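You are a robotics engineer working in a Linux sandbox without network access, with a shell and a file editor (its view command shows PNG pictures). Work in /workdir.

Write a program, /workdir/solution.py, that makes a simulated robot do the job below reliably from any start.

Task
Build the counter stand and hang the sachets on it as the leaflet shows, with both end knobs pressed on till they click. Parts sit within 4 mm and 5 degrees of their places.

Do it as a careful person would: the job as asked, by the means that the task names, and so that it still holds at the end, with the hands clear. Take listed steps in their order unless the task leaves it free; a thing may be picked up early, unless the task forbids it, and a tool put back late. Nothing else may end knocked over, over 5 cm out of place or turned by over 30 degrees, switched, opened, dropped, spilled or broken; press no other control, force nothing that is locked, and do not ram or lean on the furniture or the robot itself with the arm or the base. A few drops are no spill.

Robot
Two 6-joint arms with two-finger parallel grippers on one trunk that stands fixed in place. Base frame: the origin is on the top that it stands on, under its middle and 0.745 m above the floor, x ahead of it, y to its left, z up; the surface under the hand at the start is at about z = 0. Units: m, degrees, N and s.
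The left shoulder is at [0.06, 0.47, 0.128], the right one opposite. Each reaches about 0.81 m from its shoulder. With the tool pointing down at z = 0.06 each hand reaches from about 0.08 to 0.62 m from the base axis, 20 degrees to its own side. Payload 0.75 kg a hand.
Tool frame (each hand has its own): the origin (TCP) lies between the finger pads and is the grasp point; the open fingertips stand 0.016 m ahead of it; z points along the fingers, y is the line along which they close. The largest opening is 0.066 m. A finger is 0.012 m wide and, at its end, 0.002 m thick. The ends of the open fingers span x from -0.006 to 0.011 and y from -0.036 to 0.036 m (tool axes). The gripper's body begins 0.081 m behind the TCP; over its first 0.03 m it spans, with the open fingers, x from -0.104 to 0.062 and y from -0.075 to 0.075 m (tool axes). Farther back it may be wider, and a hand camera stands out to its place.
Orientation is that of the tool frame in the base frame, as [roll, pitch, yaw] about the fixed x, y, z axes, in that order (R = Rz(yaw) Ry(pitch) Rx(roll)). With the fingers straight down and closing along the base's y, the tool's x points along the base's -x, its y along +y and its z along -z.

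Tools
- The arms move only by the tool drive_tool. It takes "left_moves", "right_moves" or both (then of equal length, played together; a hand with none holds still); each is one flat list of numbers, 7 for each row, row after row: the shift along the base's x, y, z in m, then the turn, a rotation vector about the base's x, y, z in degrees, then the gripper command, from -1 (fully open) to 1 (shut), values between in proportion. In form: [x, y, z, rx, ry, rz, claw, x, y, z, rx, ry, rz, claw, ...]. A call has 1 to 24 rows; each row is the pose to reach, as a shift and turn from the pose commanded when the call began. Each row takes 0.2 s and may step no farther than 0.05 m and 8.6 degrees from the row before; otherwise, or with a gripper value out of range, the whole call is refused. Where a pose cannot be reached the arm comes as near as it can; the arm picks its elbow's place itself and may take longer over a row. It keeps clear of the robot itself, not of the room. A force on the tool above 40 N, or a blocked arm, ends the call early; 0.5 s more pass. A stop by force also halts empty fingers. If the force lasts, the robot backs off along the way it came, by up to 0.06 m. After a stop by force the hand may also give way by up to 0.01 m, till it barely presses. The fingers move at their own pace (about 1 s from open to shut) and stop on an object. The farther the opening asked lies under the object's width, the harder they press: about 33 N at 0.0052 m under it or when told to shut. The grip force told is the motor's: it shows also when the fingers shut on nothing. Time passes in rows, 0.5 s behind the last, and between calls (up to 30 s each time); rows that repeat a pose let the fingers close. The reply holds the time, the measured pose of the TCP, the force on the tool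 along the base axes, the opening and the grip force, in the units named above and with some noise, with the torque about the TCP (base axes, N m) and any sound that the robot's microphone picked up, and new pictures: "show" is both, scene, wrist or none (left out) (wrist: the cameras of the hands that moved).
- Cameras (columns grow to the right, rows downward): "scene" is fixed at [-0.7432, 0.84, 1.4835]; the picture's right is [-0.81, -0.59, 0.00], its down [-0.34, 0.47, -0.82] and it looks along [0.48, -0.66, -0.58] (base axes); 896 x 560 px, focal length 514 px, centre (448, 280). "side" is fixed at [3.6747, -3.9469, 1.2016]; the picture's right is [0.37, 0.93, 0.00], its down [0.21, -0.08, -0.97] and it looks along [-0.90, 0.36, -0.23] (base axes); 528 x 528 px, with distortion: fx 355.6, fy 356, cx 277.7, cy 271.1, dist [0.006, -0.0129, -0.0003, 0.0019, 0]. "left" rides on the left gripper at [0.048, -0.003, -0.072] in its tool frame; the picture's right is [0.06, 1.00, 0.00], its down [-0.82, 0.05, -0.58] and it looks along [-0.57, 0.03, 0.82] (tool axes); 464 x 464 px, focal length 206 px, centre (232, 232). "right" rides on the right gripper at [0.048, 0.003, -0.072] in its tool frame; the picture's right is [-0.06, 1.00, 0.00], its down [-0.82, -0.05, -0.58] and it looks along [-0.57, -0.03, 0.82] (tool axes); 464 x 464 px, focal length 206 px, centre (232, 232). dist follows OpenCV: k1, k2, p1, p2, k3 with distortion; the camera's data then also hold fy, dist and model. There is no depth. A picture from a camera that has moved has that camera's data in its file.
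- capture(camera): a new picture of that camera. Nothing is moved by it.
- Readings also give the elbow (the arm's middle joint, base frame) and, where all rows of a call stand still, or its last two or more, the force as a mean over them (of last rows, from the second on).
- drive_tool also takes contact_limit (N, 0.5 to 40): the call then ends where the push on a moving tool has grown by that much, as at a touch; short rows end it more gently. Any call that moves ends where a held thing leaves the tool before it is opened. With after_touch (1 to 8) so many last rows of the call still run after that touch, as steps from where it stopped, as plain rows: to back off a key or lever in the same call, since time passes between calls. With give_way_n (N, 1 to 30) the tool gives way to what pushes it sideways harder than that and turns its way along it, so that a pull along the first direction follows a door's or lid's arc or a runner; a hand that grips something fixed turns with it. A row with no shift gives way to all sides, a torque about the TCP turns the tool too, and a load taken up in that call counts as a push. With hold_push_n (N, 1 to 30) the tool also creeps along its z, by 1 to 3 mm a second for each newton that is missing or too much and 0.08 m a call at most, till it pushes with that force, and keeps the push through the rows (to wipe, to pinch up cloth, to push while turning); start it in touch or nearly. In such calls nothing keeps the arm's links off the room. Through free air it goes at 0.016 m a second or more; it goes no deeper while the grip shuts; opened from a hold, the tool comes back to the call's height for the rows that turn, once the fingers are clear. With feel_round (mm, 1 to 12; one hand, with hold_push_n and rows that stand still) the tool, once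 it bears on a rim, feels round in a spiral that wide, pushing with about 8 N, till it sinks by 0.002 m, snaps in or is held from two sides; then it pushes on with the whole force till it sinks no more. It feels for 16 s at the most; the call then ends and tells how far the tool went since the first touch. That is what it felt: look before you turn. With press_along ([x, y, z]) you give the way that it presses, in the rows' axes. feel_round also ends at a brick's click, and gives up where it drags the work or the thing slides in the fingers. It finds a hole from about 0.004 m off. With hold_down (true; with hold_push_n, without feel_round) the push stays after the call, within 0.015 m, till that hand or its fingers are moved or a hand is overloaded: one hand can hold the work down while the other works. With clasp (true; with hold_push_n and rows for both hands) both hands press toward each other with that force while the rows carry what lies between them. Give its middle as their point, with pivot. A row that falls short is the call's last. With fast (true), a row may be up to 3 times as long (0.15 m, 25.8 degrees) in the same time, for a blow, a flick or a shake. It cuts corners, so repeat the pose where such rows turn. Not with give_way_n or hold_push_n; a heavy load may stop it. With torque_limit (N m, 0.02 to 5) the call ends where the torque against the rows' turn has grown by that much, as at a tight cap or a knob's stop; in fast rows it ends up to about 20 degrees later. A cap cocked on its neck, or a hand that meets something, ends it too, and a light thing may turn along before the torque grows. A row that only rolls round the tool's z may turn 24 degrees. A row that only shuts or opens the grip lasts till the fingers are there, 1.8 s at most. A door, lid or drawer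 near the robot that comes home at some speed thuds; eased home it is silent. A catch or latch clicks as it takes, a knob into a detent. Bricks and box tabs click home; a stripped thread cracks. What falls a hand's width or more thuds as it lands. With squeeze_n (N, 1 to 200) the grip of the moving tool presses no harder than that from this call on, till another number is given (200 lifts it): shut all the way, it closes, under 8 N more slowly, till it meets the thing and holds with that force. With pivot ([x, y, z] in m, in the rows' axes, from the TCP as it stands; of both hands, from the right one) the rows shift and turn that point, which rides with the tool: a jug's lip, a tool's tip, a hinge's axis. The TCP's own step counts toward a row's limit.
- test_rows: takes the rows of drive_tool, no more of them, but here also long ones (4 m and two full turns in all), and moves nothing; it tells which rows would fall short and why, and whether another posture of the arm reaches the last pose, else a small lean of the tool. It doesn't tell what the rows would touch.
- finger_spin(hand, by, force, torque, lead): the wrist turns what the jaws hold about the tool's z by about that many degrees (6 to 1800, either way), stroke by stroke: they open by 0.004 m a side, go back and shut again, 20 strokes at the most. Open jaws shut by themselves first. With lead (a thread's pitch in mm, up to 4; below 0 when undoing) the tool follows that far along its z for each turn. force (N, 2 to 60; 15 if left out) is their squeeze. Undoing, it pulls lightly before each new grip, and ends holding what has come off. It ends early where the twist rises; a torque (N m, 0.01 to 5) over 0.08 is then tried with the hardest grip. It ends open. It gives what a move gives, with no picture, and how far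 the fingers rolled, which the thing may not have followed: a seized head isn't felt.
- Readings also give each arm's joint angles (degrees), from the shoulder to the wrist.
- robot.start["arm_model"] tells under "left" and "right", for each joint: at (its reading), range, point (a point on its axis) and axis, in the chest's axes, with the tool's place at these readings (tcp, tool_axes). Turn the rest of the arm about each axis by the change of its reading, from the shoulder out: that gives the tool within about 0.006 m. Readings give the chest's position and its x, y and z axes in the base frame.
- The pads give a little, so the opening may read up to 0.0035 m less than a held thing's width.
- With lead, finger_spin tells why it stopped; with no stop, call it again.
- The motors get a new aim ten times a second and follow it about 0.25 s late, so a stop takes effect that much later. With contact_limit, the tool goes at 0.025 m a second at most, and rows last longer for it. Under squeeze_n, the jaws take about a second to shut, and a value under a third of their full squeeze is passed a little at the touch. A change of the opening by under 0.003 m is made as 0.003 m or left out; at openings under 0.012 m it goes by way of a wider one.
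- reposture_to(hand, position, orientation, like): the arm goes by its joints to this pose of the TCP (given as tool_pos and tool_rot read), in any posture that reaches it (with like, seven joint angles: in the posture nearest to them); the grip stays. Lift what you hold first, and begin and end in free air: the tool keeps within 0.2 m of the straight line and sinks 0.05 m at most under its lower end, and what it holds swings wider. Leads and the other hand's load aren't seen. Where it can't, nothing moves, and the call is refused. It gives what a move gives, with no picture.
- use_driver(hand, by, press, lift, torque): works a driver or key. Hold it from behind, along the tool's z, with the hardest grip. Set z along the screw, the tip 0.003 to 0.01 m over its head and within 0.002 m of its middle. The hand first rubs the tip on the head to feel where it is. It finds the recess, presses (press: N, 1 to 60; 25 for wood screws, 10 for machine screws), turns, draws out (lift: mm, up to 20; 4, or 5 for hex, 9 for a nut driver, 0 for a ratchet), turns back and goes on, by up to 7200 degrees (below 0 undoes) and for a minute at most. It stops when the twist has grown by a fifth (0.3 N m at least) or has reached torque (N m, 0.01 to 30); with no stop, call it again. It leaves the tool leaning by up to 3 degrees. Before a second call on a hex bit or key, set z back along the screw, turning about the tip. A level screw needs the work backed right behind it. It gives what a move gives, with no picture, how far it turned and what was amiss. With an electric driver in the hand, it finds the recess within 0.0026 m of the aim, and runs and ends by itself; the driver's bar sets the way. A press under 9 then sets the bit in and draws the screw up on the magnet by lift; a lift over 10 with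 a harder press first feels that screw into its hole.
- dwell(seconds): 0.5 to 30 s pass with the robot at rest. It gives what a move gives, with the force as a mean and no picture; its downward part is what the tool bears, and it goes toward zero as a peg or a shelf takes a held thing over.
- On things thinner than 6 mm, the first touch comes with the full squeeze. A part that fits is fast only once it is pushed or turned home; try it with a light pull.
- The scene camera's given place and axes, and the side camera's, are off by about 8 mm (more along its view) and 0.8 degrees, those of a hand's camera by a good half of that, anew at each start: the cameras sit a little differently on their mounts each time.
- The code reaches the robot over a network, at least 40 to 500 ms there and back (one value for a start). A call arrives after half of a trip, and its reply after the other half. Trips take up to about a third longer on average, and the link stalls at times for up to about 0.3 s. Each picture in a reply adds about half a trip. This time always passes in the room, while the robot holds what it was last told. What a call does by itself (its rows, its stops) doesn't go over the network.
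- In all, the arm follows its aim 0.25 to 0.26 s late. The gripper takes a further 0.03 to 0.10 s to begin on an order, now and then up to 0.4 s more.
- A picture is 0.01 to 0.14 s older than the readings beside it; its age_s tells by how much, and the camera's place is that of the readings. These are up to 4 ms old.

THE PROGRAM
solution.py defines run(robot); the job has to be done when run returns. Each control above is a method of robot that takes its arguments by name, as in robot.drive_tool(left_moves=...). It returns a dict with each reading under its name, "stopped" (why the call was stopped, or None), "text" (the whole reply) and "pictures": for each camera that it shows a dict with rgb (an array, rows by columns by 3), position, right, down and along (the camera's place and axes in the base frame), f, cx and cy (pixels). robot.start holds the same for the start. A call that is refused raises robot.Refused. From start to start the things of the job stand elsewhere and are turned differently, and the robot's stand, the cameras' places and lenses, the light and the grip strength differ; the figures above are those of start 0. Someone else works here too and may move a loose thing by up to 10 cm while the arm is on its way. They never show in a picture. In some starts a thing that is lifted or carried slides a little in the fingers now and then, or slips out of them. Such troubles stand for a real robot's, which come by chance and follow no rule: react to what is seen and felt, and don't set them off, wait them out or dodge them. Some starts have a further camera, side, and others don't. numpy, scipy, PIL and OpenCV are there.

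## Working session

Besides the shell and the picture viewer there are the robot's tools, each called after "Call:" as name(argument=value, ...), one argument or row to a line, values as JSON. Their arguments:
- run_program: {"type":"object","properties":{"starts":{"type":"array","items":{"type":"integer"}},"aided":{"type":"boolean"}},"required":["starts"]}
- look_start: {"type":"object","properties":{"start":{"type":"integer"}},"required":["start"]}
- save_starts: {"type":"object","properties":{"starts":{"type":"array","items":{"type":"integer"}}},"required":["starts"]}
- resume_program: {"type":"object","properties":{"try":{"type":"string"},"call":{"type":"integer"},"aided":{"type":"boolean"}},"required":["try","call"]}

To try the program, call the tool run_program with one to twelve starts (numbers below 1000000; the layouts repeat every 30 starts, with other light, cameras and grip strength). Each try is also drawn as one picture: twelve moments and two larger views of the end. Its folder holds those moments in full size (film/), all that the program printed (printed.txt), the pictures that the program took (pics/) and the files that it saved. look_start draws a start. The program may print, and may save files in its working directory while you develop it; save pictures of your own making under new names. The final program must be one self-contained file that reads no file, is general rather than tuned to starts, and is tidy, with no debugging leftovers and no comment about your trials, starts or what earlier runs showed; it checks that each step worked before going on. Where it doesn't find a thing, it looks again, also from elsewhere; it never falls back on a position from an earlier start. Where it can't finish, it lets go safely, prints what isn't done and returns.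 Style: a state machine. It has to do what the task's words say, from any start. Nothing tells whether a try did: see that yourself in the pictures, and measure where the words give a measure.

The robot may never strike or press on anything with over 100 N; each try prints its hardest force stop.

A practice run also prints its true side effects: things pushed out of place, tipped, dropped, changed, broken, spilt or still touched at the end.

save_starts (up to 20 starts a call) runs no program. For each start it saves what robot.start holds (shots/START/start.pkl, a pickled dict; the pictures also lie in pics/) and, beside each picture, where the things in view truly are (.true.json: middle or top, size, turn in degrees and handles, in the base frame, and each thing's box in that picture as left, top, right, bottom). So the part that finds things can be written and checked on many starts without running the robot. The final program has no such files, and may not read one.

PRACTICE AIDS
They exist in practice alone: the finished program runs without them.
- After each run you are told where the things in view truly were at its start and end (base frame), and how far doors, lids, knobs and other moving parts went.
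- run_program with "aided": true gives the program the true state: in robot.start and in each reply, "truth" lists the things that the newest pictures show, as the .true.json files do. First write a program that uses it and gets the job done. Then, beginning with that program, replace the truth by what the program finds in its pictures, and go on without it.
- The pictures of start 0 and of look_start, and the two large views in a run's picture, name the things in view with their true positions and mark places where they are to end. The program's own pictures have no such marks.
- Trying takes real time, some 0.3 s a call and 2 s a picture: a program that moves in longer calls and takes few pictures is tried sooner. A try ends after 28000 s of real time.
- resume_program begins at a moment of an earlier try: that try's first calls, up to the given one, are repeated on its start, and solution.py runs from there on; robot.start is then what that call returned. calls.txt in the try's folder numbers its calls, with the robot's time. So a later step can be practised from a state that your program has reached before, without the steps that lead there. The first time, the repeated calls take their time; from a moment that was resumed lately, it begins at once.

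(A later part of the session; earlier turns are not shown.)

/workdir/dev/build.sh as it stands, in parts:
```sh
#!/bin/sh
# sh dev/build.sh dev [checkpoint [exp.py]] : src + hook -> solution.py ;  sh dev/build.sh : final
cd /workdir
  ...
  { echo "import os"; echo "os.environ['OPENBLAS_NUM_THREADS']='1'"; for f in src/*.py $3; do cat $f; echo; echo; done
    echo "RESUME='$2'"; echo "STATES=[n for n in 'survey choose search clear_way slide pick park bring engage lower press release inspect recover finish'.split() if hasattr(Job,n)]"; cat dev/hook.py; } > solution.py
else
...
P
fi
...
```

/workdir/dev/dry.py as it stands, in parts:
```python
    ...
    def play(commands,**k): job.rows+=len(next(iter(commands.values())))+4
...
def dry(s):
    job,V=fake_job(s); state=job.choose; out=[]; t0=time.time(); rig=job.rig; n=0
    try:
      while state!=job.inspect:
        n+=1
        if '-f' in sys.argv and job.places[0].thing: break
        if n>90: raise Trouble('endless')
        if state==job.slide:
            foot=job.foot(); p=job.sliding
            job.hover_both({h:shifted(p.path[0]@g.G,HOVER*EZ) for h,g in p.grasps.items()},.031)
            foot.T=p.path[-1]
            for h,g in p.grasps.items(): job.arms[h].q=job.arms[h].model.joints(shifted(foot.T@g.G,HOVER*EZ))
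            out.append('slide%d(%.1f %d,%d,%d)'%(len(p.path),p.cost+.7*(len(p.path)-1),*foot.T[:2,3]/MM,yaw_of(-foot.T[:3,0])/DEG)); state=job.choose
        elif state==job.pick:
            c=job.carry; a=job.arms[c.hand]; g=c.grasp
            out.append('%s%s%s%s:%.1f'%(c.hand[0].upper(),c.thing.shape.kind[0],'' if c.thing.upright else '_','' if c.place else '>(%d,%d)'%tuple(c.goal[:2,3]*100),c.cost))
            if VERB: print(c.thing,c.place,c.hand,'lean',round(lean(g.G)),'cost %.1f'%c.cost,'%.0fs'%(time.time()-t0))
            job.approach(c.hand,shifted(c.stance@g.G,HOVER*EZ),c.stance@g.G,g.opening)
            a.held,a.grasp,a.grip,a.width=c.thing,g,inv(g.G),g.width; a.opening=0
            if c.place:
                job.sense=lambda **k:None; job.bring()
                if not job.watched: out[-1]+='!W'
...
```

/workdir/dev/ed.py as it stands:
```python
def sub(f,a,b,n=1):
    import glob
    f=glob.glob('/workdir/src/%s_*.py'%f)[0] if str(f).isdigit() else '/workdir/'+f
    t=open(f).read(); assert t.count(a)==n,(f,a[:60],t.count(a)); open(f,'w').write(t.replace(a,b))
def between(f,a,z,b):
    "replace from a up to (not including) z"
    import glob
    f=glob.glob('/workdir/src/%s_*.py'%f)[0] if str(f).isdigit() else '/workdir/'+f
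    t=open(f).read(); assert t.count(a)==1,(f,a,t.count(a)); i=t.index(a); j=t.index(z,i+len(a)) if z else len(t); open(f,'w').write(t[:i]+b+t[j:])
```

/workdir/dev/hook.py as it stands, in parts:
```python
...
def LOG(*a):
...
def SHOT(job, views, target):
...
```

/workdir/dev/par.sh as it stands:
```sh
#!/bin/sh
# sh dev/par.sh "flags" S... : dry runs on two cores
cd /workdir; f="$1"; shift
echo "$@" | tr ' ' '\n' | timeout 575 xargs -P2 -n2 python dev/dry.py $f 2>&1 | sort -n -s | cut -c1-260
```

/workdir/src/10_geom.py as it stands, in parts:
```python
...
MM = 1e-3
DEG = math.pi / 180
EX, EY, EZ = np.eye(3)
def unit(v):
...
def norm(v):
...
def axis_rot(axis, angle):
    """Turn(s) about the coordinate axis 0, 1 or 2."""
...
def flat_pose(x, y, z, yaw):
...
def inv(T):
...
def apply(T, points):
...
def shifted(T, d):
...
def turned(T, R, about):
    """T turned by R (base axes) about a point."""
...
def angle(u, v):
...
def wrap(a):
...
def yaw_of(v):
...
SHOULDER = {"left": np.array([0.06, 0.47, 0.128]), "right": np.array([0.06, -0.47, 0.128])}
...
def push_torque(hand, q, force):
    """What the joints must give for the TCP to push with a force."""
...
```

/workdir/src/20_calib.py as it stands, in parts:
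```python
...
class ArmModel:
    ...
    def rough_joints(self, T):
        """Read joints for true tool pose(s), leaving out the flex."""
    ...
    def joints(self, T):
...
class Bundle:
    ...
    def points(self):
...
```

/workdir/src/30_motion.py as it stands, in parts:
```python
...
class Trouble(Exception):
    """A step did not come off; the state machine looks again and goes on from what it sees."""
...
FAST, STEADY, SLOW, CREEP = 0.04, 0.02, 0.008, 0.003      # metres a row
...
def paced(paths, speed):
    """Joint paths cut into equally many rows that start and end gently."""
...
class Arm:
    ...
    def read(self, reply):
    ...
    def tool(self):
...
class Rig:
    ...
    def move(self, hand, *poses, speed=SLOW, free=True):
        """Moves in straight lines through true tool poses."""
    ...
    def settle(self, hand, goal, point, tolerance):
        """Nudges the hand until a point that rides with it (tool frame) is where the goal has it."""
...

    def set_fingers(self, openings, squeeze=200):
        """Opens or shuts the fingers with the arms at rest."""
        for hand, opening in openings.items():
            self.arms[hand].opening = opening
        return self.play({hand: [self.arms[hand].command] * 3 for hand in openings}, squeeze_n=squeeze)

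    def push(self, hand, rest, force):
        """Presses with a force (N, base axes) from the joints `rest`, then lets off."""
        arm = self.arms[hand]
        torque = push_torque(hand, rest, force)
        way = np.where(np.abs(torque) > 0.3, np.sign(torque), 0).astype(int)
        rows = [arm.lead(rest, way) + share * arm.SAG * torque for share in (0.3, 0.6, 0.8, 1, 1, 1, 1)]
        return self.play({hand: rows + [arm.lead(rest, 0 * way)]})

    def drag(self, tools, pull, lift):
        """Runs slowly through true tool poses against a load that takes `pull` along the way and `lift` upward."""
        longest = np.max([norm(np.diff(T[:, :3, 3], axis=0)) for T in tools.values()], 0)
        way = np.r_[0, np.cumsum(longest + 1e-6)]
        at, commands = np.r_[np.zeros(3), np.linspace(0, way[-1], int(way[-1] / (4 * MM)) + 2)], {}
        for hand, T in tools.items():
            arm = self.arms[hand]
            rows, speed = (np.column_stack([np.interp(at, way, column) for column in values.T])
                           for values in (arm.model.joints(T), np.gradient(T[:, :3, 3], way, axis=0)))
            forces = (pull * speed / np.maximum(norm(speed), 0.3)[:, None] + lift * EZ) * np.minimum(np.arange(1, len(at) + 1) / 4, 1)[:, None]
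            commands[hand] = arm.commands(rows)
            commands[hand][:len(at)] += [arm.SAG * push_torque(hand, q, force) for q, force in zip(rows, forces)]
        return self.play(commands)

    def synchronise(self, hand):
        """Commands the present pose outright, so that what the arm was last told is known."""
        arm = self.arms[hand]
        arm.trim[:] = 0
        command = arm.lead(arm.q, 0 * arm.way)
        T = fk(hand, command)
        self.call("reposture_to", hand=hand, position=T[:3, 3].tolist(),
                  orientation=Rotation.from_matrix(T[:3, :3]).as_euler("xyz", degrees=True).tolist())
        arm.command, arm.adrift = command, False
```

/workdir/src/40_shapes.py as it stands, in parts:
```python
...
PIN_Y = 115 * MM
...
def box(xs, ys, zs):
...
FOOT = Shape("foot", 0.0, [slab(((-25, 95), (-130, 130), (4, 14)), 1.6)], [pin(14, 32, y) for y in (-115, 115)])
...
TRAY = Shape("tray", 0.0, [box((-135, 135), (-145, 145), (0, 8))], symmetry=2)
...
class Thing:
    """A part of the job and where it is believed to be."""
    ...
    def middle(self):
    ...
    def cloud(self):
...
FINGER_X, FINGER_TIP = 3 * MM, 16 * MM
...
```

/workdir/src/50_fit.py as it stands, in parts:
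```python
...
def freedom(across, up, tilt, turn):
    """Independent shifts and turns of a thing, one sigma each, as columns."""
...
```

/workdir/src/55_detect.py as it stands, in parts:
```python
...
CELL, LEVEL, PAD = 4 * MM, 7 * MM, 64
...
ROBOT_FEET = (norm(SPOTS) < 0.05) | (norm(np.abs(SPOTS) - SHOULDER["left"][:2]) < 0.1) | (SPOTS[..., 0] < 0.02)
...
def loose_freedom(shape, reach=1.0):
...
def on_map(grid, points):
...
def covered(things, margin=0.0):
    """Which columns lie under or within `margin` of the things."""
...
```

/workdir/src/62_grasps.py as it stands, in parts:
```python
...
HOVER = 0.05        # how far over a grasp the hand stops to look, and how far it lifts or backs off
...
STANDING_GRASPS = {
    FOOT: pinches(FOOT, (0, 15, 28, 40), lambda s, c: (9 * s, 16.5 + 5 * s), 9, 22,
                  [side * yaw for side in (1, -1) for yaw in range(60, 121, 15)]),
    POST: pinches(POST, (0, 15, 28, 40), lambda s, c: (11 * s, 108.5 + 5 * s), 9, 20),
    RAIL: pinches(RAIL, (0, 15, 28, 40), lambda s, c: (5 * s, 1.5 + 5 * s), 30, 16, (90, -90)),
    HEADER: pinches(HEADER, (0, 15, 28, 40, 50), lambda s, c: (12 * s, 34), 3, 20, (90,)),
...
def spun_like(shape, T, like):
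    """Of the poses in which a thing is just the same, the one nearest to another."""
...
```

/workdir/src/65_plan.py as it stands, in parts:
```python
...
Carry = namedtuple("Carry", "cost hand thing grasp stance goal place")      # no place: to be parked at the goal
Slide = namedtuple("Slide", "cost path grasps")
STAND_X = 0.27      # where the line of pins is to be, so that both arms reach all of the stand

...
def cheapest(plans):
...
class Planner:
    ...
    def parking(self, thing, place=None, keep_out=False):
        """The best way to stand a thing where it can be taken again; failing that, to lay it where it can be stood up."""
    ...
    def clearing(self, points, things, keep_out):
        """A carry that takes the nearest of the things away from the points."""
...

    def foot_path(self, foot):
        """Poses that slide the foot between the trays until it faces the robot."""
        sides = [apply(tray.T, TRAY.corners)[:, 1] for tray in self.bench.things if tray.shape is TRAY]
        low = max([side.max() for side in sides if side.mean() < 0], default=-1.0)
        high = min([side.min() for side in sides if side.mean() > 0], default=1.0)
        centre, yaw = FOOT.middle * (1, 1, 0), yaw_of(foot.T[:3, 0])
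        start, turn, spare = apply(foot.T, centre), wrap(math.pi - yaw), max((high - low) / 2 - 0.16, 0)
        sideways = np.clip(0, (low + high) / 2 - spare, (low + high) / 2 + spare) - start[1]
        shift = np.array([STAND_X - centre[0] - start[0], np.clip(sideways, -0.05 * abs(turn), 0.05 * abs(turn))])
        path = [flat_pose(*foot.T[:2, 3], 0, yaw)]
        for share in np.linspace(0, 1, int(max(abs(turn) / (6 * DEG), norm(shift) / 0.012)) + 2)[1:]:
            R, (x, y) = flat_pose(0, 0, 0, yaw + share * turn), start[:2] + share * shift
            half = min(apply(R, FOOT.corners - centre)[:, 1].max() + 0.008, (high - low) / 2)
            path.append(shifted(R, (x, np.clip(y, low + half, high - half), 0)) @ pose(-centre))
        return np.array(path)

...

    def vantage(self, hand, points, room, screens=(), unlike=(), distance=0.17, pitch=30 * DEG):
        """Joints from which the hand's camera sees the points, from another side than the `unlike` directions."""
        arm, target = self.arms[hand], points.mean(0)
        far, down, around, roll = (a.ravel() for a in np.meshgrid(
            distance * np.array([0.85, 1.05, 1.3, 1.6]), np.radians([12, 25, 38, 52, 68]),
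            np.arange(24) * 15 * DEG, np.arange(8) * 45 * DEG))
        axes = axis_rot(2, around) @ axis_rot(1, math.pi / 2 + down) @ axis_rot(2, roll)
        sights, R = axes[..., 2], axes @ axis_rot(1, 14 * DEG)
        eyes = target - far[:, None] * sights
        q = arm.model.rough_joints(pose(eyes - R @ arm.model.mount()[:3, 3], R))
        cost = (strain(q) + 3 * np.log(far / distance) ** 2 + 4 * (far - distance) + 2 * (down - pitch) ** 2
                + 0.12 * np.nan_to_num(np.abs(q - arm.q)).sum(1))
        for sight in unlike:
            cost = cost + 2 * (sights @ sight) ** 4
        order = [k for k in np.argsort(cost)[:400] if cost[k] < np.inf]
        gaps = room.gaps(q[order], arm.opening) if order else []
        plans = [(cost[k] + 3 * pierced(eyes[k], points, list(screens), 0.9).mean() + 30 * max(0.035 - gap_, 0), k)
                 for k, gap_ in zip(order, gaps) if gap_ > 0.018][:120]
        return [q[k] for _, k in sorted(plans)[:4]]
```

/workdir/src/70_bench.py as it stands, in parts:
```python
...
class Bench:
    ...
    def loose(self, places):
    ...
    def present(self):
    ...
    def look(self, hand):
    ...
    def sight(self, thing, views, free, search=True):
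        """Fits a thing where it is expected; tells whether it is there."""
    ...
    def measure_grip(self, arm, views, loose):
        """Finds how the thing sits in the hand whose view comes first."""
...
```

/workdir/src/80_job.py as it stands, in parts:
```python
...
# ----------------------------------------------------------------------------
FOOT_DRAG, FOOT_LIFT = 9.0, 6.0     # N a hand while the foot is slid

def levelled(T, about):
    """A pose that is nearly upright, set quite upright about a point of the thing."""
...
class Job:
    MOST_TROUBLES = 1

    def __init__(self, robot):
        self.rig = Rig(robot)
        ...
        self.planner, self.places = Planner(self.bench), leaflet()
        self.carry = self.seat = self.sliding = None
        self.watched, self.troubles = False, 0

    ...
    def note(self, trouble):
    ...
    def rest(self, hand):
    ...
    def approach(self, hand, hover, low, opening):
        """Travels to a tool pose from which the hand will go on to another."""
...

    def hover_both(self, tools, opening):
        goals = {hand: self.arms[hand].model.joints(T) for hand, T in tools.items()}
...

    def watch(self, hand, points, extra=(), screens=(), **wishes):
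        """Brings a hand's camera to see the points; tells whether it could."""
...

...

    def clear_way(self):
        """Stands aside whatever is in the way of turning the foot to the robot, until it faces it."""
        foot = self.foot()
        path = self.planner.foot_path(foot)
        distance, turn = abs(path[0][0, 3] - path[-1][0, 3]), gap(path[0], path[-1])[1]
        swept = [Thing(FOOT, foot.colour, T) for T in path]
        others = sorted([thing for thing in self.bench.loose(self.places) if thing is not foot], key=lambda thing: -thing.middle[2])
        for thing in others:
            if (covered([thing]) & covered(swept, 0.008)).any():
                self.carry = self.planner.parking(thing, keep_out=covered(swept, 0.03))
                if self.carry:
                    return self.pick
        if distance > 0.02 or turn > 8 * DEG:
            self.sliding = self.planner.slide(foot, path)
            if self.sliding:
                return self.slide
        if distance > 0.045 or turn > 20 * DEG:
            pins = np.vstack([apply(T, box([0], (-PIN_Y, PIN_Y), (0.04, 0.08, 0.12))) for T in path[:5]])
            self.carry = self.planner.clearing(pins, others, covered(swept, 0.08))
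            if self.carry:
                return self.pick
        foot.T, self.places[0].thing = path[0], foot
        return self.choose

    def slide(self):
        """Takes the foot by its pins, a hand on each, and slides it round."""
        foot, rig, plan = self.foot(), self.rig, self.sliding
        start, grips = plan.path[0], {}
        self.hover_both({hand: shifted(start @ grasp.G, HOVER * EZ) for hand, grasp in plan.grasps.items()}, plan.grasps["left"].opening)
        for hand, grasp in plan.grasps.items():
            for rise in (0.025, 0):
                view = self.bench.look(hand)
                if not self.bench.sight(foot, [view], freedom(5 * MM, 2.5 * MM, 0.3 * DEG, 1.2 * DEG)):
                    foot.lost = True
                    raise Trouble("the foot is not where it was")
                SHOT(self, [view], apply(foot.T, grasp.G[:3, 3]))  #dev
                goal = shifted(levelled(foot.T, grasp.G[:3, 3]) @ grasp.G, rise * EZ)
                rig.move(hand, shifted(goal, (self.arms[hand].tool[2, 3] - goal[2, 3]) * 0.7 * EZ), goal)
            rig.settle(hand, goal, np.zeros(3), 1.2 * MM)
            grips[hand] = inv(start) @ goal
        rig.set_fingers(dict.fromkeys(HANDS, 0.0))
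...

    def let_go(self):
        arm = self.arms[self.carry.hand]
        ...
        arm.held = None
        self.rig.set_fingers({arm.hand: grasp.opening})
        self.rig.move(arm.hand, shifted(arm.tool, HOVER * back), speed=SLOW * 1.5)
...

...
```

View /workdir/v/a.png

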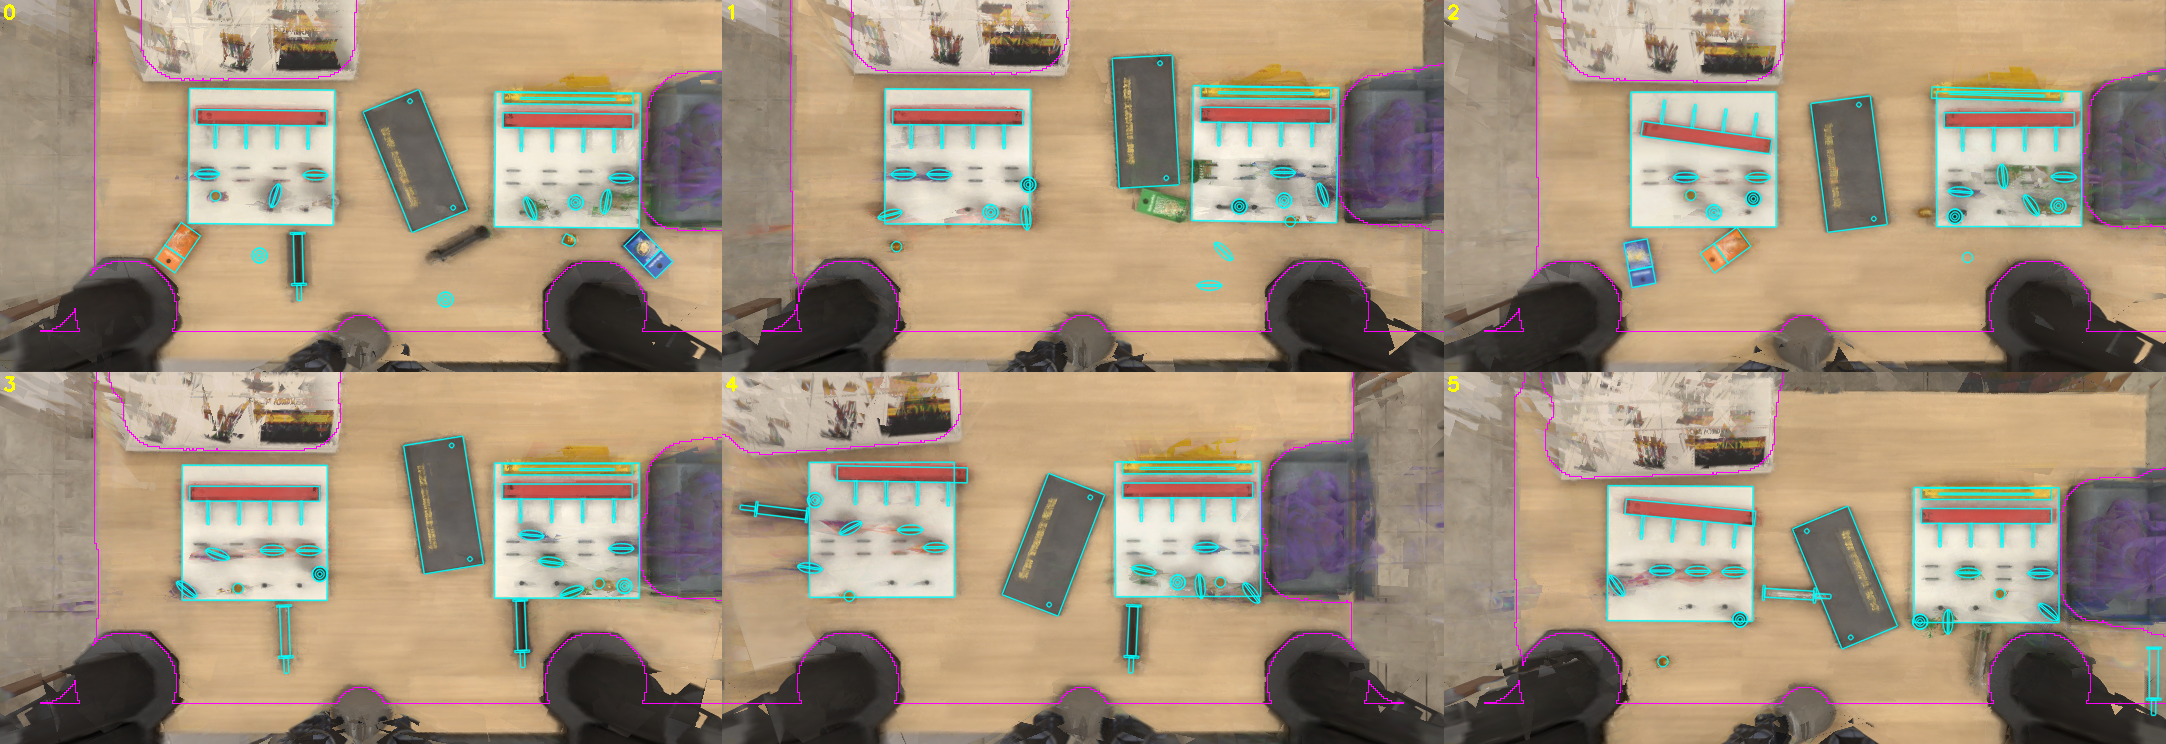

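```bash
cd /workdir; sed -n 1,22p src/55_detect.py | grep -n "GRID\|CELL\|SPOTS\|ROBOT_FEET"; grep -n "def cell_of" -A3 src/55_detect.py; sed -n 80,86p src/10_geom.py; python - <<'E'
exec(open('dev/ed.py').read())
between(65,"    def foot_path(self, foot):","    def vantage",'''    def walks(self, foot, count=12000):
        """Ways to walk the foot to its place, swinging one pin after the other: the best for each way to begin."""
        bench, rng, yaw = self.bench, np.random.default_rng(0), yaw_of(foot.T[:3, 0])
        turn = wrap(math.pi - yaw)
        stops = rng.uniform(min(0, turn) - 0.5, max(0, turn) + 0.5, (count, 5))
        stops[np.arange(5) >= rng.integers(0, 5, (count, 1))] = turn
        swings = np.diff(stops, prepend=0)
        sides = np.repeat(rng.choice((-1, 1), (count, 1)) * (-1) ** np.arange(5), 6, 1)
        ahead = np.exp(1j * (yaw + np.cumsum(np.repeat(swings / 6, 6, 1), 1)))
        origins = complex(*foot.T[:2, 3]) - np.cumsum(
            (FOOT_PIVOT[0] - 1j * sides * FOOT_PIVOT[1]) * np.diff(ahead, prepend=np.exp(1j * yaw)), 1)

        def nearest(taken, points):
            free = (ndimage.distance_transform_edt(~taken) - ndimage.distance_transform_edt(taken)) * CELL
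            return on_map(free, np.stack([points.real, points.imag, 0 * points.real], -1))

        walls = covered([thing for thing in bench.things if thing.shape is TRAY]) | ~bench.where
        tall = covered([thing for thing in bench.present() if thing.cloud()[:, 2].max() > 0.05]) | ROBOT_FEET
        pins = origins + 1j * sides * PIN_Y * ahead
        reach = np.min([np.abs(pins - complex(*shoulder[:2])) for shoulder in SHOULDER.values()], 0)
        rim = np.min([nearest(walls, origins + complex(x, y) * ahead) for x, y, _ in
                      box(FOOT.corners[:, 0].min() + np.array([0, 0.12]), np.linspace(-0.13, 0.13, 7), [0])], 0)
        strains = (40 * np.maximum(0.012 - rim, 0) + np.repeat(swings != 0, 6, 1)
                   * (6 * np.maximum(0.06 - nearest(tall, pins), 0) + 12 * np.maximum(reach - 0.6, 0)))
        costs = (np.sum(np.abs(swings) + 0.7 * (swings != 0), 1) + strains.sum(1)
                 + 1200 * (origins[:, -1].real - STAND_X) ** 2 + 8 * np.abs(origins[:, -1].imag) + 9 * (np.abs(swings[:, 0]) < 6 * DEG))
        walks = []
        for side, way in itertools.product((-1, 1), (-1, 1)):
            k = np.argmin(costs + 99 * ((sides[:, 0] != side) | (swings[:, 0] * way < 0)))
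            angles = np.linspace(0, swings[k, 0], int(abs(swings[k, 0]) / (5 * DEG)) + 2)
            pivot = apply(foot.T, (FOOT_PIVOT[0], -sides[k, 0] * FOOT_PIVOT[1], 0))
            path = np.array([turned(flat_pose(*foot.T[:2, 3], 0, yaw), axis_rot(2, a), pivot) for a in angles])
            later = [flat_pose(p.real, p.imag, 0, np.angle(h)) for p, h in zip(origins[k], ahead[k])]
            walks.append(Swing(costs[k], sides[k, 0] * PIN_Y, path, later, None, None))
        return sorted(walks, key=lambda walk: walk.cost)

    def swing(self, foot, walk):
        """The hand and the grasp on the pin, its pads square to the pull, for as much of a walk's first swing as can be."""
        grasps = [grasp._replace(G=shifted(grasp.G, walk.y * EY)) for grasp in STANDING_GRASPS[FOOT]]
        tools = walk.path[None] @ np.array([grasp.G for grasp in grasps])[:, None]
        left = np.linspace(1, 0, len(walk.path))
        plans = []
        for hand, arm in self.arms.items():
            room = self.bench.room(hand, without=[foot])
            low, high = (room.costs(shifted(tools, rise * EZ)[:, :, None], grasps[0].opening, 0.025, 7 * MM) for rise in (0, HOVER))
            low[:, 1:][~(np.abs(np.diff(arm.model.rough_joints(tools), axis=1)).max(-1) < 30 * DEG)] = np.inf
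            costs = np.maximum(np.maximum.accumulate(low, 1), np.maximum(high, high[:, :1]))
            costs = 0.3 * (costs + [[grasp.cost + 4 * grasp.G[1, 1] ** 2] for grasp in grasps]) + (left > 0) + 2 * left
            costs[:, :min(3, len(left) - 1)] = np.inf
            k, end = np.unravel_index(costs.argmin(), costs.shape)
            plans.append(walk._replace(cost=walk.cost + costs[k, end], path=walk.path[:end + 1], hand=hand, grasp=grasps[k]))
        return cheapest(plans)

''')
sub(65,'''Slide = namedtuple("Slide", "cost path grasps")
''','''Swing = namedtuple("Swing", "cost y path later hand grasp")     # the pin at y takes the foot along the path
FOOT_PIVOT = np.array([35, 125]) * MM       # the foot turns about this point of the end that is not pulled
''')
between(80,"    def hover_both(","    def watch(","")
between(80,"    def clear_way(self):","    def let_go(self):",'''    def clear_way(self):
        """Plans how the heavy foot is walked round to face the robot, and stands aside what is in its way."""
        foot, planner = self.foot(), self.planner
        yaw = yaw_of(foot.T[:3, 0])
        astray = max(abs(foot.T[0, 3] - STAND_X) / 0.03, abs(wrap(math.pi - yaw)) / (9 * DEG))
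        if astray > 1 + 0.25 * max(self.swings - 3, 0):
            walks = planner.walks(foot)
            self.swing = cheapest(planner.swing(foot, walk) for walk in walks if walk.cost < walks[0].cost + 1.5)
            walk = self.swing or walks[0]
            swept, later = ([Thing(FOOT, foot.colour, T) for T in poses] for poses in (walk.path, walk.later))
            others = [thing for thing in self.bench.loose(self.places) if thing is not foot]
            for thing in sorted(others, key=lambda thing: -thing.middle[2]):
                if (covered([thing]) & covered(swept, 0.008)).any():
                    self.carry = planner.parking(thing, keep_out=covered(swept + later, 0.04))
                    if self.carry:
                        return self.pick
            if self.swing:
                return self.walk
            if astray > 2:
                pins = np.vstack([apply(T, box([0], [walk.y], (0.04, 0.08, 0.12))) for T in walk.path[:4]])
                self.carry = planner.clearing(pins, others, covered(swept + later, 0.07))
                if self.carry:
                    return self.pick
        foot.T, self.places[0].thing = flat_pose(*foot.T[:2, 3], 0, yaw), foot
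        return self.choose

    def walk(self):
        """Swings one end of the foot by its pin, easing its weight."""
        foot, rig, (_, _, path, _, hand, grasp) = self.foot(), self.rig, self.swing
        arm = self.arms[hand]
        self.swings += 1
        grip = inv(path[0]) @ self.take(hand, foot, grasp, path[0])
        try:
            rig.drag(hand, path @ grip, FOOT_DRAG, FOOT_LIFT)
        except Trouble as trouble:
            self.note(trouble)
        foot.T = path[norm((path @ grip - arm.tool)[:, :3, 3]).argmin()]
        rig.set_fingers(hand, grasp.opening)
        rig.move(hand, shifted(arm.tool, HOVER * EZ), speed=STEADY)
        view = self.bench.look(hand)
        foot.lost = not self.bench.sight(foot, [view], freedom(5 * MM, 2 * MM, 0.3 * DEG, 2.5 * DEG))
        SHOT(self, [view], foot.middle)  #dev
        LOG("foot", foot.T[:2, 3] / MM, yaw_of(foot.T[:3, 0]) / DEG, "planned", path[-1][:2, 3] / MM, yaw_of(path[-1][:3, 0]) / DEG)  #dev
        return self.choose

    def take(self, hand, thing, grasp, stance):
        """Brings a hand down on a thing, steering by its camera, and closes it; gives the tool pose aimed at."""
        arm, rig = self.arms[hand], self.rig
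        tips = apply(grasp.G, (FINGER_X, 0, FINGER_TIP - 8 * MM))
        self.approach(hand, shifted(stance @ grasp.G, HOVER * EZ), stance @ grasp.G, grasp.opening)
        for rise, reach in ((0.025, 1.3), (0, 0.5)):
            view = self.bench.look(hand)
            seen = self.bench.sight(thing, [view], loose_freedom(thing.shape, reach))
            SHOT(self, [view], apply(thing.T, tips))  #dev
            if not seen:
                thing.lost = True
                raise Trouble("the %s is not where it was" % thing)
            thing.T = spun_like(thing.shape, thing.T, stance)
            goal = shifted(levelled(thing.T, tips) @ grasp.G, rise * EZ)
            rig.move(hand, shifted(goal, (arm.tool[2, 3] - goal[2, 3]) * 0.7 * EZ), goal)
        rig.settle(hand, goal, np.zeros(3), 1.2 * MM)
        rig.set_fingers(hand, 0.0, grasp.squeeze)
        LOG("grip", arm.width / MM, grasp.width / MM, (arm.tool[:3, 3] - goal[:3, 3]) / MM)  #dev
        if not -4.5 * MM < arm.width - grasp.width < 3 * MM:
            raise Trouble("the fingers did not close on the %s" % thing)
        return goal

    def pick(self):
        _, hand, thing, grasp, stance, _, place = self.carry
        arm = self.arms[hand]
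        goal = self.take(hand, thing, grasp, stance)
        arm.held, arm.grasp = thing, grasp
        arm.grip = shifted(inv(grasp.G), (inv(arm.tool) @ goal)[:3, 3] * (1, 0, 1))
        self.rig.move(hand, shifted(arm.tool, HOVER * EZ), speed=STEADY)
        view = self.bench.look(hand)
        seen = self.bench.measure_grip(arm, [view], 1.0)
        SHOT(self, [view], thing.middle)  #dev
        if not seen:
            raise Trouble("the %s is not seen in the hand" % thing)
        return self.bring if place else self.park

''')
sub(80,"self.rig.set_fingers({arm.hand: grasp.opening})","self.rig.set_fingers(arm.hand, grasp.opening)")
sub(80,"self.carry = self.seat = self.sliding = None","self.carry = self.seat = self.swing = None")
sub(80,"self.watched, self.troubles = False, 0","self.watched, self.troubles, self.swings = False, 0, 0")
sub(80,"# N a hand while the foot is slid","# N at the pin while the foot is swung")
between(30,"    def set_fingers(self","    def push(",'''    def set_fingers(self, hand, opening, squeeze=200):
        """Opens or shuts the fingers with the arm at rest."""
        self.arms[hand].opening = opening
        return self.play({hand: [self.arms[hand].command] * 3}, squeeze_n=squeeze)

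''')
between(30,"    def drag(self","    def synchronise(",'''    def drag(self, hand, tools, pull, lift):
        """Runs slowly through true tool poses against a load that takes `pull` along the way and `lift` upward."""
        arm = self.arms[hand]
        rows = paced({hand: arm.model.joints(tools)}, 4 * MM)[hand]
        forces = pull * unit(np.gradient(arm.model.tool(rows)[:, :3, 3], axis=0)) + lift * EZ
        commands = arm.commands(rows)
        commands[:len(rows)] += [arm.SAG * push_torque(hand, q, force) for q, force in zip(rows, forces)]
        return self.play({hand: np.vstack([np.linspace(arm.command, commands[0], 4)[1:-1], commands])})

''')
between('dev/dry.py',"        if state==job.slide:","        elif state==job.pick:",'''        if state==job.walk:
            foot=job.foot(); p=job.swing; job.swings+=1
            job.approach(p.hand,shifted(p.path[0]@p.grasp.G,HOVER*EZ),p.path[0]@p.grasp.G,.031)
            foot.T=p.path[-1]; job.arms[p.hand].q=job.arms[p.hand].model.joints(shifted(foot.T@p.grasp.G,HOVER*EZ))
            out.append('slide%s(%.1f %d,%d,%d)'%(p.hand[0],p.cost,*foot.T[:2,3]/MM,yaw_of(-foot.T[:3,0])/DEG)); state=job.choose
''')
sub('dev/build.sh',"clear_way slide pick","clear_way walk pick")
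E
grep -n "def loose_freedom" -A8 src/*.py; sh dev/par.sh -f $(seq 0 29)
```

```text
5:CELL, LEVEL, PAD = 4 * MM, 7 * MM, 64
6:GRID_LOW, GRID_SIZE = np.array([-0.06, -0.72, 0.003]), np.array([186, 361, 22])
34:def cell_of(points):
35-    return np.rint((points - GRID_LOW) / (CELL, CELL, LEVEL)).astype(int)
36-
37-


def turned(T, R, about):
    """T turned by R (base axes) about a point."""
    return pose(about - R @ about, R) @ T


src/55_detect.py:173:def loose_freedom(shape, reach=1.0):
src/55_detect.py-174-    tilt = (1.0 if shape.radius > 0.1 else 4.0) * DEG
src/55_detect.py-175-    return freedom(4 * MM * reach, 3 * MM, tilt, reach * min(4 * MM / shape.radius, 15 * DEG))
src/55_detect.py-176-
src/55_detect.py-177-
src/55_detect.py-178-def ground_map(things):
src/55_detect.py-179-    return TRAY_TOP * covered([thing for thing in things if thing.shape is TRAY])
src/55_detect.py-180-
src/55_detect.py-181-
0 n5 47s cpu11 Ls_>(8,10):0.6 slider(4.7 280,-67,66) slidel(3.3 338,-26,34) Rs_>(8,-14):3.2 ## no clear way was found for the right hand
1 n3 41s cpu3 slidel(5.9 331,95,72) Rs_>(16,-25):1.3 slidel(3.7 248,-20,5)
2 n5 40s cpu6 Rs>(18,-34):0.1 slider(5.6 400,-46,49) Rp>(11,-31):0.0 slider(3.7 292,-122,-11) slider(1.9 269,-112,0)
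3 n4 33s cpu4 Ls_>(11,21):0.7 slidel(13.6 403,114,68) slidel(9.1 287,0,-9) slidel(2.1 267,6,0)
4 n5 45s cpu5 slider(8.3 273,-9,-50) Rp>(7,-23):0.0 slider(6.2 310,-27,-32) Ls_>(7,20):0.3 slidel(3.3 249,10,0)
5 n6 46s cpu8 slidel(12.1 379,-50,151) Lp>(16,20):0.0 Ls>(11,14):0.0 slider(9.3 346,82,87) Rs>(16,-30):0.0 slidel(5.2 255,-73,0)
6 n5 36s cpu6 slider(15.6 397,-81,90) Ls>(18,14):0.0 slider(12.0 440,-14,55) slider(7.8 316,-102,-16) slider(2.5 282,-87,0)
7 n4 33s cpu4 Rp>(16,-21):0.0 slider(6.2 373,-103,-69) Rp_>(8,10):0.3 slider(3.9 279,10,0)
8 n3 30s cpu4 slidel(4.9 363,79,66) Rs>(9,-21):0.0 slidel(2.6 270,-27,0)
9 n4 32s cpu3 Rs>(12,-26):0.0 slider(7.0 382,-144,-67) Lp>(12,16):0.0 slider(4.6 288,-35,0)
10 n2 19s cpu2 slidel(6.3 333,-31,-84) slidel(4.7 240,115,0)
11 n4 44s cpu5 Rp_>(8,-17):0.3 slider(6.3 345,-205,-70) Lp_>(16,14):0.5 slider(4.1 250,-89,0)
12 n4 37s cpu7 Lp_>(7,9):0.5 slider(5.6 279,-85,92) slider(4.3 339,-3,46) slider(2.3 259,-68,0)
13 n5 66s cpu5 Ls_>(8,10):2.3 Rs_>(16,-24):0.7 slider(4.0 379,-15,-14) slidel(2.9 311,1,17) slider(1.2 276,-14,0)
14 n2 16s cpu1 slider(7.1 393,-155,-50) slider(4.7 293,-79,7)
15 n3 31s cpu4 Rs_>(11,13):1.9 slider(4.6 355,-189,-65) slider(3.1 262,-84,0)
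16 n5 38s cpu5 slider(6.1 399,-165,-52) Lp>(17,20):0.0 Lp_>(8,-18):0.3 slider(4.0 293,-84,9) slider(1.6 273,-92,0)
17 n4 37s cpu3 slider(4.1 388,-4,-15) slidel(3.2 317,13,17) Rp_>(8,-11):0.4 slider(1.6 281,-2,0)
18 n4 40s cpu3 slider(4.2 258,-57,-39) Lr>(31,51):1.5 slider(2.8 304,-68,-18) slidel(1.5 266,-51,0)
19 n4 33s cpu4 Ls_>(11,19):0.4 slidel(5.0 408,43,46) slidel(3.5 299,-26,-12) slidel(1.1 273,-15,0)
20 n6 43s cpu5 Rs_>(18,-28):1.2 slider(11.7 434,-80,-51) slider(6.1 454,-92,-41) Lp>(17,16):0.0 slider(4.4 323,-35,25) slider(1.9 273,-61,0)
21 n3 30s cpu3 Lp_>(10,6):0.3 slider(4.6 379,-59,-50) slider(3.2 295,13,0)
22 n5 53s cpu4 Rp_>(17,-32):0.5 slidel(6.4 435,-47,47) Ls_>(17,13):0.6 slider(4.0 310,-119,-19) slidel(2.0 270,-99,0)
23 n3 26s cpu3 Rk_>(16,-30):1.2 slider(6.0 393,-168,-56) slider(4.5 298,-81,2)
24 n4 21s cpu3 slider(6.8 408,-124,-47) slider(4.8 434,-136,-34) slider(4.1 319,-90,22) slider(2.0 274,-113,0)
25 n3 26s cpu2 slider(6.7 395,8,-68) slidel(5.2 301,119,0) slidel(5.0 287,123,6)
26 n4 25s cpu3 slidel(10.5 331,98,81) slidel(6.6 314,14,43) slidel(4.9 346,26,28) slider(2.6 291,-5,0)
27 n3 20s cpu2 slidel(5.7 412,82,40) slidel(3.4 307,25,-14) slidel(1.6 277,38,0)
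28 n5 52s cpu6 Rs_>(11,-25):0.6 slider(5.0 283,-83,78) Ls_>(8,6):0.5 slidel(3.7 351,-21,37) slider(2.3 282,-69,0)
29 n3 24s cpu3 slider(5.5 269,54,75) slider(3.8 222,-48,23) slidel(1.8 275,-51,0)
```

```bash
cd /workdir; python - <<'E'
exec(open('dev/ed.py').read())
sub(65,'''        walls = covered([thing for thing in bench.things if thing.shape is TRAY]) | ~bench.where
''','''        walls = (covered([thing for thing in bench.things if thing.shape is TRAY]) | ~bench.where
                 | covered([thing for thing in bench.present() if thing.upright and thing is not foot], 0.008))
''')
sub(65,"40 * np.maximum(0.012 - rim, 0) + np.repeat(swings != 0, 6, 1)\n                   * (6 * np.maximum(0.06 - nearest(tall, pins), 0) + 12 * np.maximum(reach - 0.6, 0)))",
 "40 * np.maximum(0.012 - rim, 0) + 6 * np.maximum(0.06 - nearest(tall, pins), 0)\n                   + 12 * np.maximum(reach - 0.6, 0)) * np.repeat(swings != 0, 6, 1)")
sub(80,"MOST_TROUBLES = 1","MOST_TROUBLES = 1")
E
sh dev/build.sh dev
```

```text
2357 solution.py
```

Call:
run_program(
  starts=[1,9,24],
)

```text
start 1: the program ran to its end; ended at 124 s after 35 calls; force stops 0; side effects: cs pistachio0 is still touched; picture: runs/018_start1/film.png
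truly, at the start (base frame, m): stand foot middle [0.32, -0.019, 0.016], turned 23.0 degrees; post middle [0.251, 0.177, 0.076], turned 127.0 degrees; post middle [0.287, -0.179, 0.076], turned 162.0 degrees; peg rail middle [0.421, 0.3, 0.015], turned -90.0 degrees; hazelnut sachet middle [0.331, 0.264, 0.053], turned -90.0 degrees; pistachio sachet middle [0.166, -0.205, 0.009], turned -31.0 degrees; chickpea sachet middle [0.299, 0.429, 0.053], turned 81.0 degrees; raisin sachet middle [0.331, -0.418, 0.053], turned -90.0 degrees; post middle [0.243, 0.241, 0.076], turned 175.0 degrees; post middle [0.285, -0.385, 0.076], turned 98.0 degrees; peg rail middle [0.405, -0.282, 0.015], turned -92.0 degrees; raisin sachet middle [0.331, 0.336, 0.053], turned -90.0 degrees; chickpea sachet middle [0.331, -0.346, 0.053], turned -90.0 degrees; pistachio sachet middle [0.235, -0.388, 0.053], turned -121.0 degrees; hazelnut sachet middle [0.299, 0.199, 0.053], turned -98.0 degrees; header sign middle [0.488, -0.31, 0.039], turned -90.0 degrees
truly, at the end (base frame, m): stand foot middle [0.311, 0.068, 0.016], turned -17.0 degrees; post middle [0.251, 0.178, 0.076], turned 127.0 degrees; post middle [0.287, -0.179, 0.076], turned 162.0 degrees; peg rail middle [0.421, 0.3, 0.015], turned -90.0 degrees; hazelnut sachet middle [0.331, 0.264, 0.053], turned -90.0 degrees; pistachio sachet middle [0.166, -0.205, 0.009], turned -31.0 degrees; chickpea sachet middle [0.299, 0.429, 0.053], turned 81.0 degrees; raisin sachet middle [0.331, -0.418, 0.053], turned -90.0 degrees; post middle [0.243, 0.242, 0.076], turned 175.0 degrees; post middle [0.285, -0.385, 0.076], turned 98.0 degrees; peg rail middle [0.405, -0.282, 0.015], turned -92.0 degrees; raisin sachet middle [0.331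, 0.336, 0.053], turned -90.0 degrees; chickpea sachet middle [0.331, -0.346, 0.053], turned -90.0 degrees; pistachio sachet middle [0.235, -0.388, 0.053], turned -121.0 degrees; hazelnut sachet middle [0.299, 0.199, 0.053], turned -98.0 degrees; header sign middle [0.488, -0.31, 0.039], turned -90.0 degrees
35 Trouble: the fingers did not close on the green sachet

start 9: the program ran to its end; ended at 265 s after 167 calls; force stops 0; side effects: cs low0 is still touched; picture: runs/018_start9/film.png
truly, at the start (base frame, m): stand foot middle [0.361, -0.057, 0.016], turned 176.0 degrees; post middle [0.232, 0.12, 0.076], turned -65.0 degrees; post middle [0.204, -0.219, 0.076], turned 90.0 degrees; peg rail middle [0.371, 0.25, 0.015], turned -90.0 degrees; hazelnut sachet middle [0.281, 0.214, 0.053], turned -90.0 degrees; pistachio sachet middle [0.23, -0.29, 0.053], turned 17.0 degrees; chickpea sachet middle [0.281, 0.358, 0.053], turned -90.0 degrees; raisin sachet middle [0.321, -0.474, 0.053], turned -101.0 degrees; post middle [0.23, 0.199, 0.076], turned -50.0 degrees; post middle [0.218, -0.336, 0.076], turned -87.0 degrees; peg rail middle [0.378, -0.347, 0.015], turned -87.0 degrees; raisin sachet middle [0.281, 0.286, 0.053], turned -90.0 degrees; chickpea sachet middle [0.258, -0.402, 0.053], turned -87.0 degrees; pistachio sachet middle [0.283, -0.244, 0.053], turned -87.0 degrees; hazelnut sachet middle [0.229, 0.39, 0.053], turned -176.0 degrees; header sign middle [0.446, -0.343, 0.039], turned -87.0 degrees
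truly, at the end (base frame, m): stand foot middle [0.265, -0.031, 0.016], turned -93.0 degrees; post middle [0.308, 0.083, 0.108], turned -70.0 degrees; post middle [0.204, -0.22, 0.076], turned 90.0 degrees; peg rail middle [0.37, 0.251, 0.015], turned -90.0 degrees; hazelnut sachet middle [0.28, 0.215, 0.053], turned -90.0 degrees; pistachio sachet middle [0.231, -0.29, 0.053], turned 17.0 degrees; chickpea sachet middle [0.281, 0.359, 0.053], turned -90.0 degrees; raisin sachet middle [0.321, -0.475, 0.053], turned -101.0 degrees; post middle [0.229, 0.201, 0.076], turned -50.0 degrees; post middle [0.218, -0.337, 0.076], turned -87.0 degrees; peg rail middle [0.379, -0.348, 0.015], turned -87.0 degrees; raisin sachet middle [0.281, 0.287, 0.053], turned -90.0 degrees; chickpea sachet middle [0.258, -0.403, 0.053], turned -86.0 degrees; pistachio sachet middle [0.283, -0.245, 0.053], turned -87.0 degrees; hazelnut sachet middle [0.229, 0.392, 0.053], turned -176.0 degrees; header sign middle [0.446, -0.344, 0.039], turned -87.0 degrees
167 Trouble: the black post does not go on

start 24: the program ran to its end; ended at 332 s after 191 calls; force stops 0; side effects: cs low1 is still touched; picture: runs/018_start24/film.png
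truly, at the start (base frame, m): stand foot middle [0.417, -0.163, 0.016], turned -171.0 degrees; post middle [0.279, 0.084, 0.076], turned -73.0 degrees; post middle [0.16, -0.32, 0.015], turned 92.0 degrees; peg rail middle [0.415, 0.214, 0.015], turned -90.0 degrees; hazelnut sachet middle [0.326, 0.178, 0.053], turned -90.0 degrees; pistachio sachet middle [0.303, -0.378, 0.053], turned 82.0 degrees; chickpea sachet middle [0.318, 0.287, 0.053], turned -111.0 degrees; raisin sachet middle [0.331, -0.518, 0.053], turned -90.0 degrees; post middle [0.148, 0.153, 0.015], turned -88.0 degrees; post middle [0.256, -0.525, 0.076], turned 78.0 degrees; peg rail middle [0.42, -0.41, 0.015], turned -90.0 degrees; raisin sachet middle [0.248, 0.35, 0.053], turned -130.0 degrees; chickpea sachet middle [0.357, -0.339, 0.053], turned 85.0 degrees; pistachio sachet middle [0.244, -0.42, 0.053], turned 109.0 degrees; hazelnut sachet middle [0.326, 0.106, 0.053], turned -90.0 degrees; header sign middle [0.488, -0.41, 0.039], turned -90.0 degrees
truly, at the end (base frame, m): stand foot middle [0.26, -0.11, 0.016], turned -89.0 degrees; post middle [0.293, 0.006, 0.082], turned -72.0 degrees; post middle [0.299, -0.22, 0.108], turned -121.0 degrees; peg rail middle [0.415, 0.214, 0.015], turned -90.0 degrees; hazelnut sachet middle [0.326, 0.178, 0.053], turned -90.0 degrees; pistachio sachet middle [0.303, -0.378, 0.053], turned 82.0 degrees; chickpea sachet middle [0.318, 0.287, 0.053], turned -111.0 degrees; raisin sachet middle [0.331, -0.518, 0.053], turned -90.0 degrees; post middle [0.148, 0.153, 0.015], turned -88.0 degrees; post middle [0.256, -0.525, 0.076], turned 78.0 degrees; peg rail middle [0.42, -0.41, 0.015], turned -90.0 degrees; raisin sachet middle [0.248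, 0.35, 0.053], turned -130.0 degrees; chickpea sachet middle [0.357, -0.339, 0.053], turned 85.0 degrees; pistachio sachet middle [0.244, -0.42, 0.053], turned 109.0 degrees; hazelnut sachet middle [0.326, 0.106, 0.053], turned -90.0 degrees; header sign middle [0.488, -0.41, 0.039], turned -90.0 degrees
191 Trouble: the black post does not go on
```

```bash
cd /workdir; for s in 1 9 24; do echo "--- $s"; grep -v "find\|sight\|== choose\|== clear\|anchor" runs/018_start$s/log.txt | cut -c1-200; done
```

```text
--- 1
0 0 == survey
15 44 == walk
23 91 grip 9.80 9.00 [1.0 -0.4 0.5]
28 106 foot [327.4 96.6] -108.30 planned [331.5 95.4] -107.46
28 106 == pick right green sachet [168.0 -260.0] lean 70 cost 1.29
35 124 grip 41.70 47.00 [0.1 0.5 0.6]
35 124 PRINT Trouble: the fingers did not close on the green sachet
35 124 END real 162.41 cpu 37.86
--- 9
0 0 == survey
15 41 == walk
22 84 grip 9.60 9.00 [0.3 0.3 0.9]
27 95 foot [378.9 -138.8] 110.56 planned [379.4 -141.2] 110.66
27 95 == pick left black post [120.0 180.0] lean 0 cost 0.00
33 106 grip 8.60 9.00 [-0.1 -0.3 0.4]
35 108 == park
39 116 parked at [120.6 178.1 -0.3]
42 120 == walk
49 133 grip 9.60 9.00 [-0.4 -0.2 -0.4]
56 154 foot [299.6 -25.5] 178.79 planned [284.6 -25.0] 180.00
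56 154 == pick left black post step 2, black post lean 0 cost 0.00
62 163 grip 8.60 9.00 [0.5 0.1 -0.4]
64 165 == bring
70 181 == engage
76 187 poised [2.2 0.4 -0.2] 0.26
80 190 poised [1.2 0.2 0.5] 0.03
85 195 poised [1.5 -0.0 0.3] 0.15
88 196 poised [1.3 -0.1 0.2] 0.13
91 199 entry [2.3 -2.2 9.5] 0.17
97 205 poised [0.9 0.7 0.7] 0.10
101 208 poised [0.7 0.2 0.8] 0.05
104 210 entry [1.7 -1.0 9.6] 0.77
111 217 poised [0.6 1.0 -0.4] 0.15
114 219 poised [1.2 0.3 -0.3] 0.14
117 220 poised [0.7 0.7 0.6] 0.14
123 226 poised [1.3 0.0 1.6] 0.20
126 229 entry [2.1 -1.3 9.4] 0.54
133 236 poised [1.7 -1.2 2.1] 0.57
136 237 poised [0.5 0.3 -0.1] 0.21
139 240 entry [1.7 -1.2 9.5] 1.02
144 244 poised [1.3 0.7 0.4] 0.24
150 250 poised [0.3 -0.2 0.3] 0.15
153 252 entry [1.7 -1.5 9.6] 1.03
158 257 poised [1.3 -0.0 -0.2] 0.32
163 261 poised [0.9 -0.0 -0.5] 0.12
166 263 entry [1.0 -0.7 9.8] 1.30
167 265 PRINT Trouble: the black post does not go on
167 265 END real 351.51 cpu 42.33
--- 24
0 0 == survey
15 42 == walk
22 84 grip 9.80 9.00 [-0.5 -0.8 -0.2]
27 97 foot [418.0 -133.4] 130.33 planned [408.9 -124.7] 132.85
27 97 == walk
34 108 grip 9.80 9.00 [0.1 0.0 -0.6]
38 114 foot [428.3 -136.1] 134.72 planned [431.1 -141.1] 137.04
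38 114 == walk
44 123 grip 9.80 9.00 [-0.2 0.7 -0.1]
48 129 foot [435.4 -137.7] 137.75 planned [441.1 -142.5] 141.04
48 129 == walk
57 147 grip 9.70 9.00 [0.4 0.3 0.7]
63 166 foot [322.8 -86.6] -163.49 planned [316.8 -77.2] -160.58
63 166 == walk
70 181 grip 9.80 9.00 [-0.9 -0.0 -0.4]
74 190 foot [295.2 -109.6] -179.10 planned [288.7 -101.7] -180.00
74 190 == pick left black post step 2, black post lean 0 cost 0.01
83 206 grip 9.00 9.00 [0.5 -0.4 1.2]
85 208 == bring
90 222 == engage
94 225 poised [-0.7 -0.0 0.1] 0.15
97 227 entry [-0.4 0.2 -0.9] 0.15
97 227 == lower
100 229 home [-0.2 -0.4 1.7] 0.45
104 233 left [-0.6 -0.6 1.5] 0.64 0.00
104 233 == pick right black post step 2, black post lean 75 cost 0.77
114 251 grip 16.80 17.40 [-0.0 0.6 0.8]
116 253 == bring
123 272 == engage
129 278 poised [0.7 1.0 0.3] 0.52
132 280 poised [0.2 1.3 -0.8] 0.65
138 285 poised [0.5 0.6 0.3] 0.20
141 288 entry [0.9 0.9 6.2] 0.78
148 295 poised [0.7 0.7 -0.2] 0.11
151 297 entry [0.5 0.8 6.0] 0.77
157 303 poised [0.6 0.3 -0.6] 0.23
160 305 entry [0.4 0.5 6.0] 1.08
164 308 poised [0.3 0.9 -0.4] 0.10
167 310 entry [0.5 1.5 5.9] 0.59
173 316 poised [0.7 1.2 -0.1] 0.30
179 322 poised [-0.3 -0.2 -0.9] 0.37
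182 324 entry [0.6 0.1 6.0] 1.20
187 328 poised [-0.1 0.8 -0.1] 0.19
190 330 entry [0.7 1.4 6.1] 1.00
191 332 PRINT Trouble: the black post does not go on
191 332 END real 409.10 cpu 45.56
```

```bash
cd /workdir; grep -E "^(18[2-9]|190) " runs/018_start24/log.txt | cut -c1-150;  grep -E "^(163|166) " runs/018_start9/log.txt | cut -c1-150; python dev/sh.py 018_24 187 190 018_9 163 166 -z 0.03
```

```text
182 324 anchor right 0.00 0 [0.0 0.0 0.0] [0.9 0.2 -1.2]
182 324 anchor left 0.76 45 [0.0 0.0 -0.0] [-3.7 -0.5 -0.1]
182 324 sight black post 0.47 63 0.98 [0.0 0.1 0.1] 1.20
182 324 entry [0.6 0.1 6.0] 1.20
187 328 anchor right 0.00 0 [0.0 0.0 0.0] [0.9 0.2 -1.2]
187 328 anchor left 0.82 48 [-0.0 -0.0 0.0] [-3.7 -0.5 -0.1]
187 328 sight black post 0.47 63 0.98 [-0.0 0.2 -0.0] 0.19
187 328 poised [-0.1 0.8 -0.1] 0.19
190 330 anchor right 0.00 0 [0.0 0.0 0.0] [0.9 0.2 -1.2]
190 330 anchor left 0.82 44 [-0.0 0.0 0.0] [-3.7 -0.5 -0.1]
190 330 sight black post 0.47 66 0.98 [0.2 -0.1 0.1] 1.00
190 330 entry [0.7 1.4 6.1] 1.00
163 261 anchor left 0.61 37 [-0.1 0.0 0.1] [1.1 -2.3 -1.4]
163 261 anchor right 0.77 81 [0.1 0.0 -0.0] [2.0 -2.7 -0.3]
163 261 sight black post 0.65 70 0.95 [0.0 0.0 -0.1] 0.12
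163 261 poised [0.9 -0.0 -0.5] 0.12
166 263 anchor left 0.63 34 [0.1 0.2 0.1] [1.2 -2.2 -1.4]
166 263 anchor right 0.80 80 [-0.0 0.0 -0.0] [2.0 -2.7 -0.3]
166 263 sight black post 0.65 71 0.94 [-1.2 1.8 0.3] 1.30
166 263 entry [1.0 -0.7 9.8] 1.30
```

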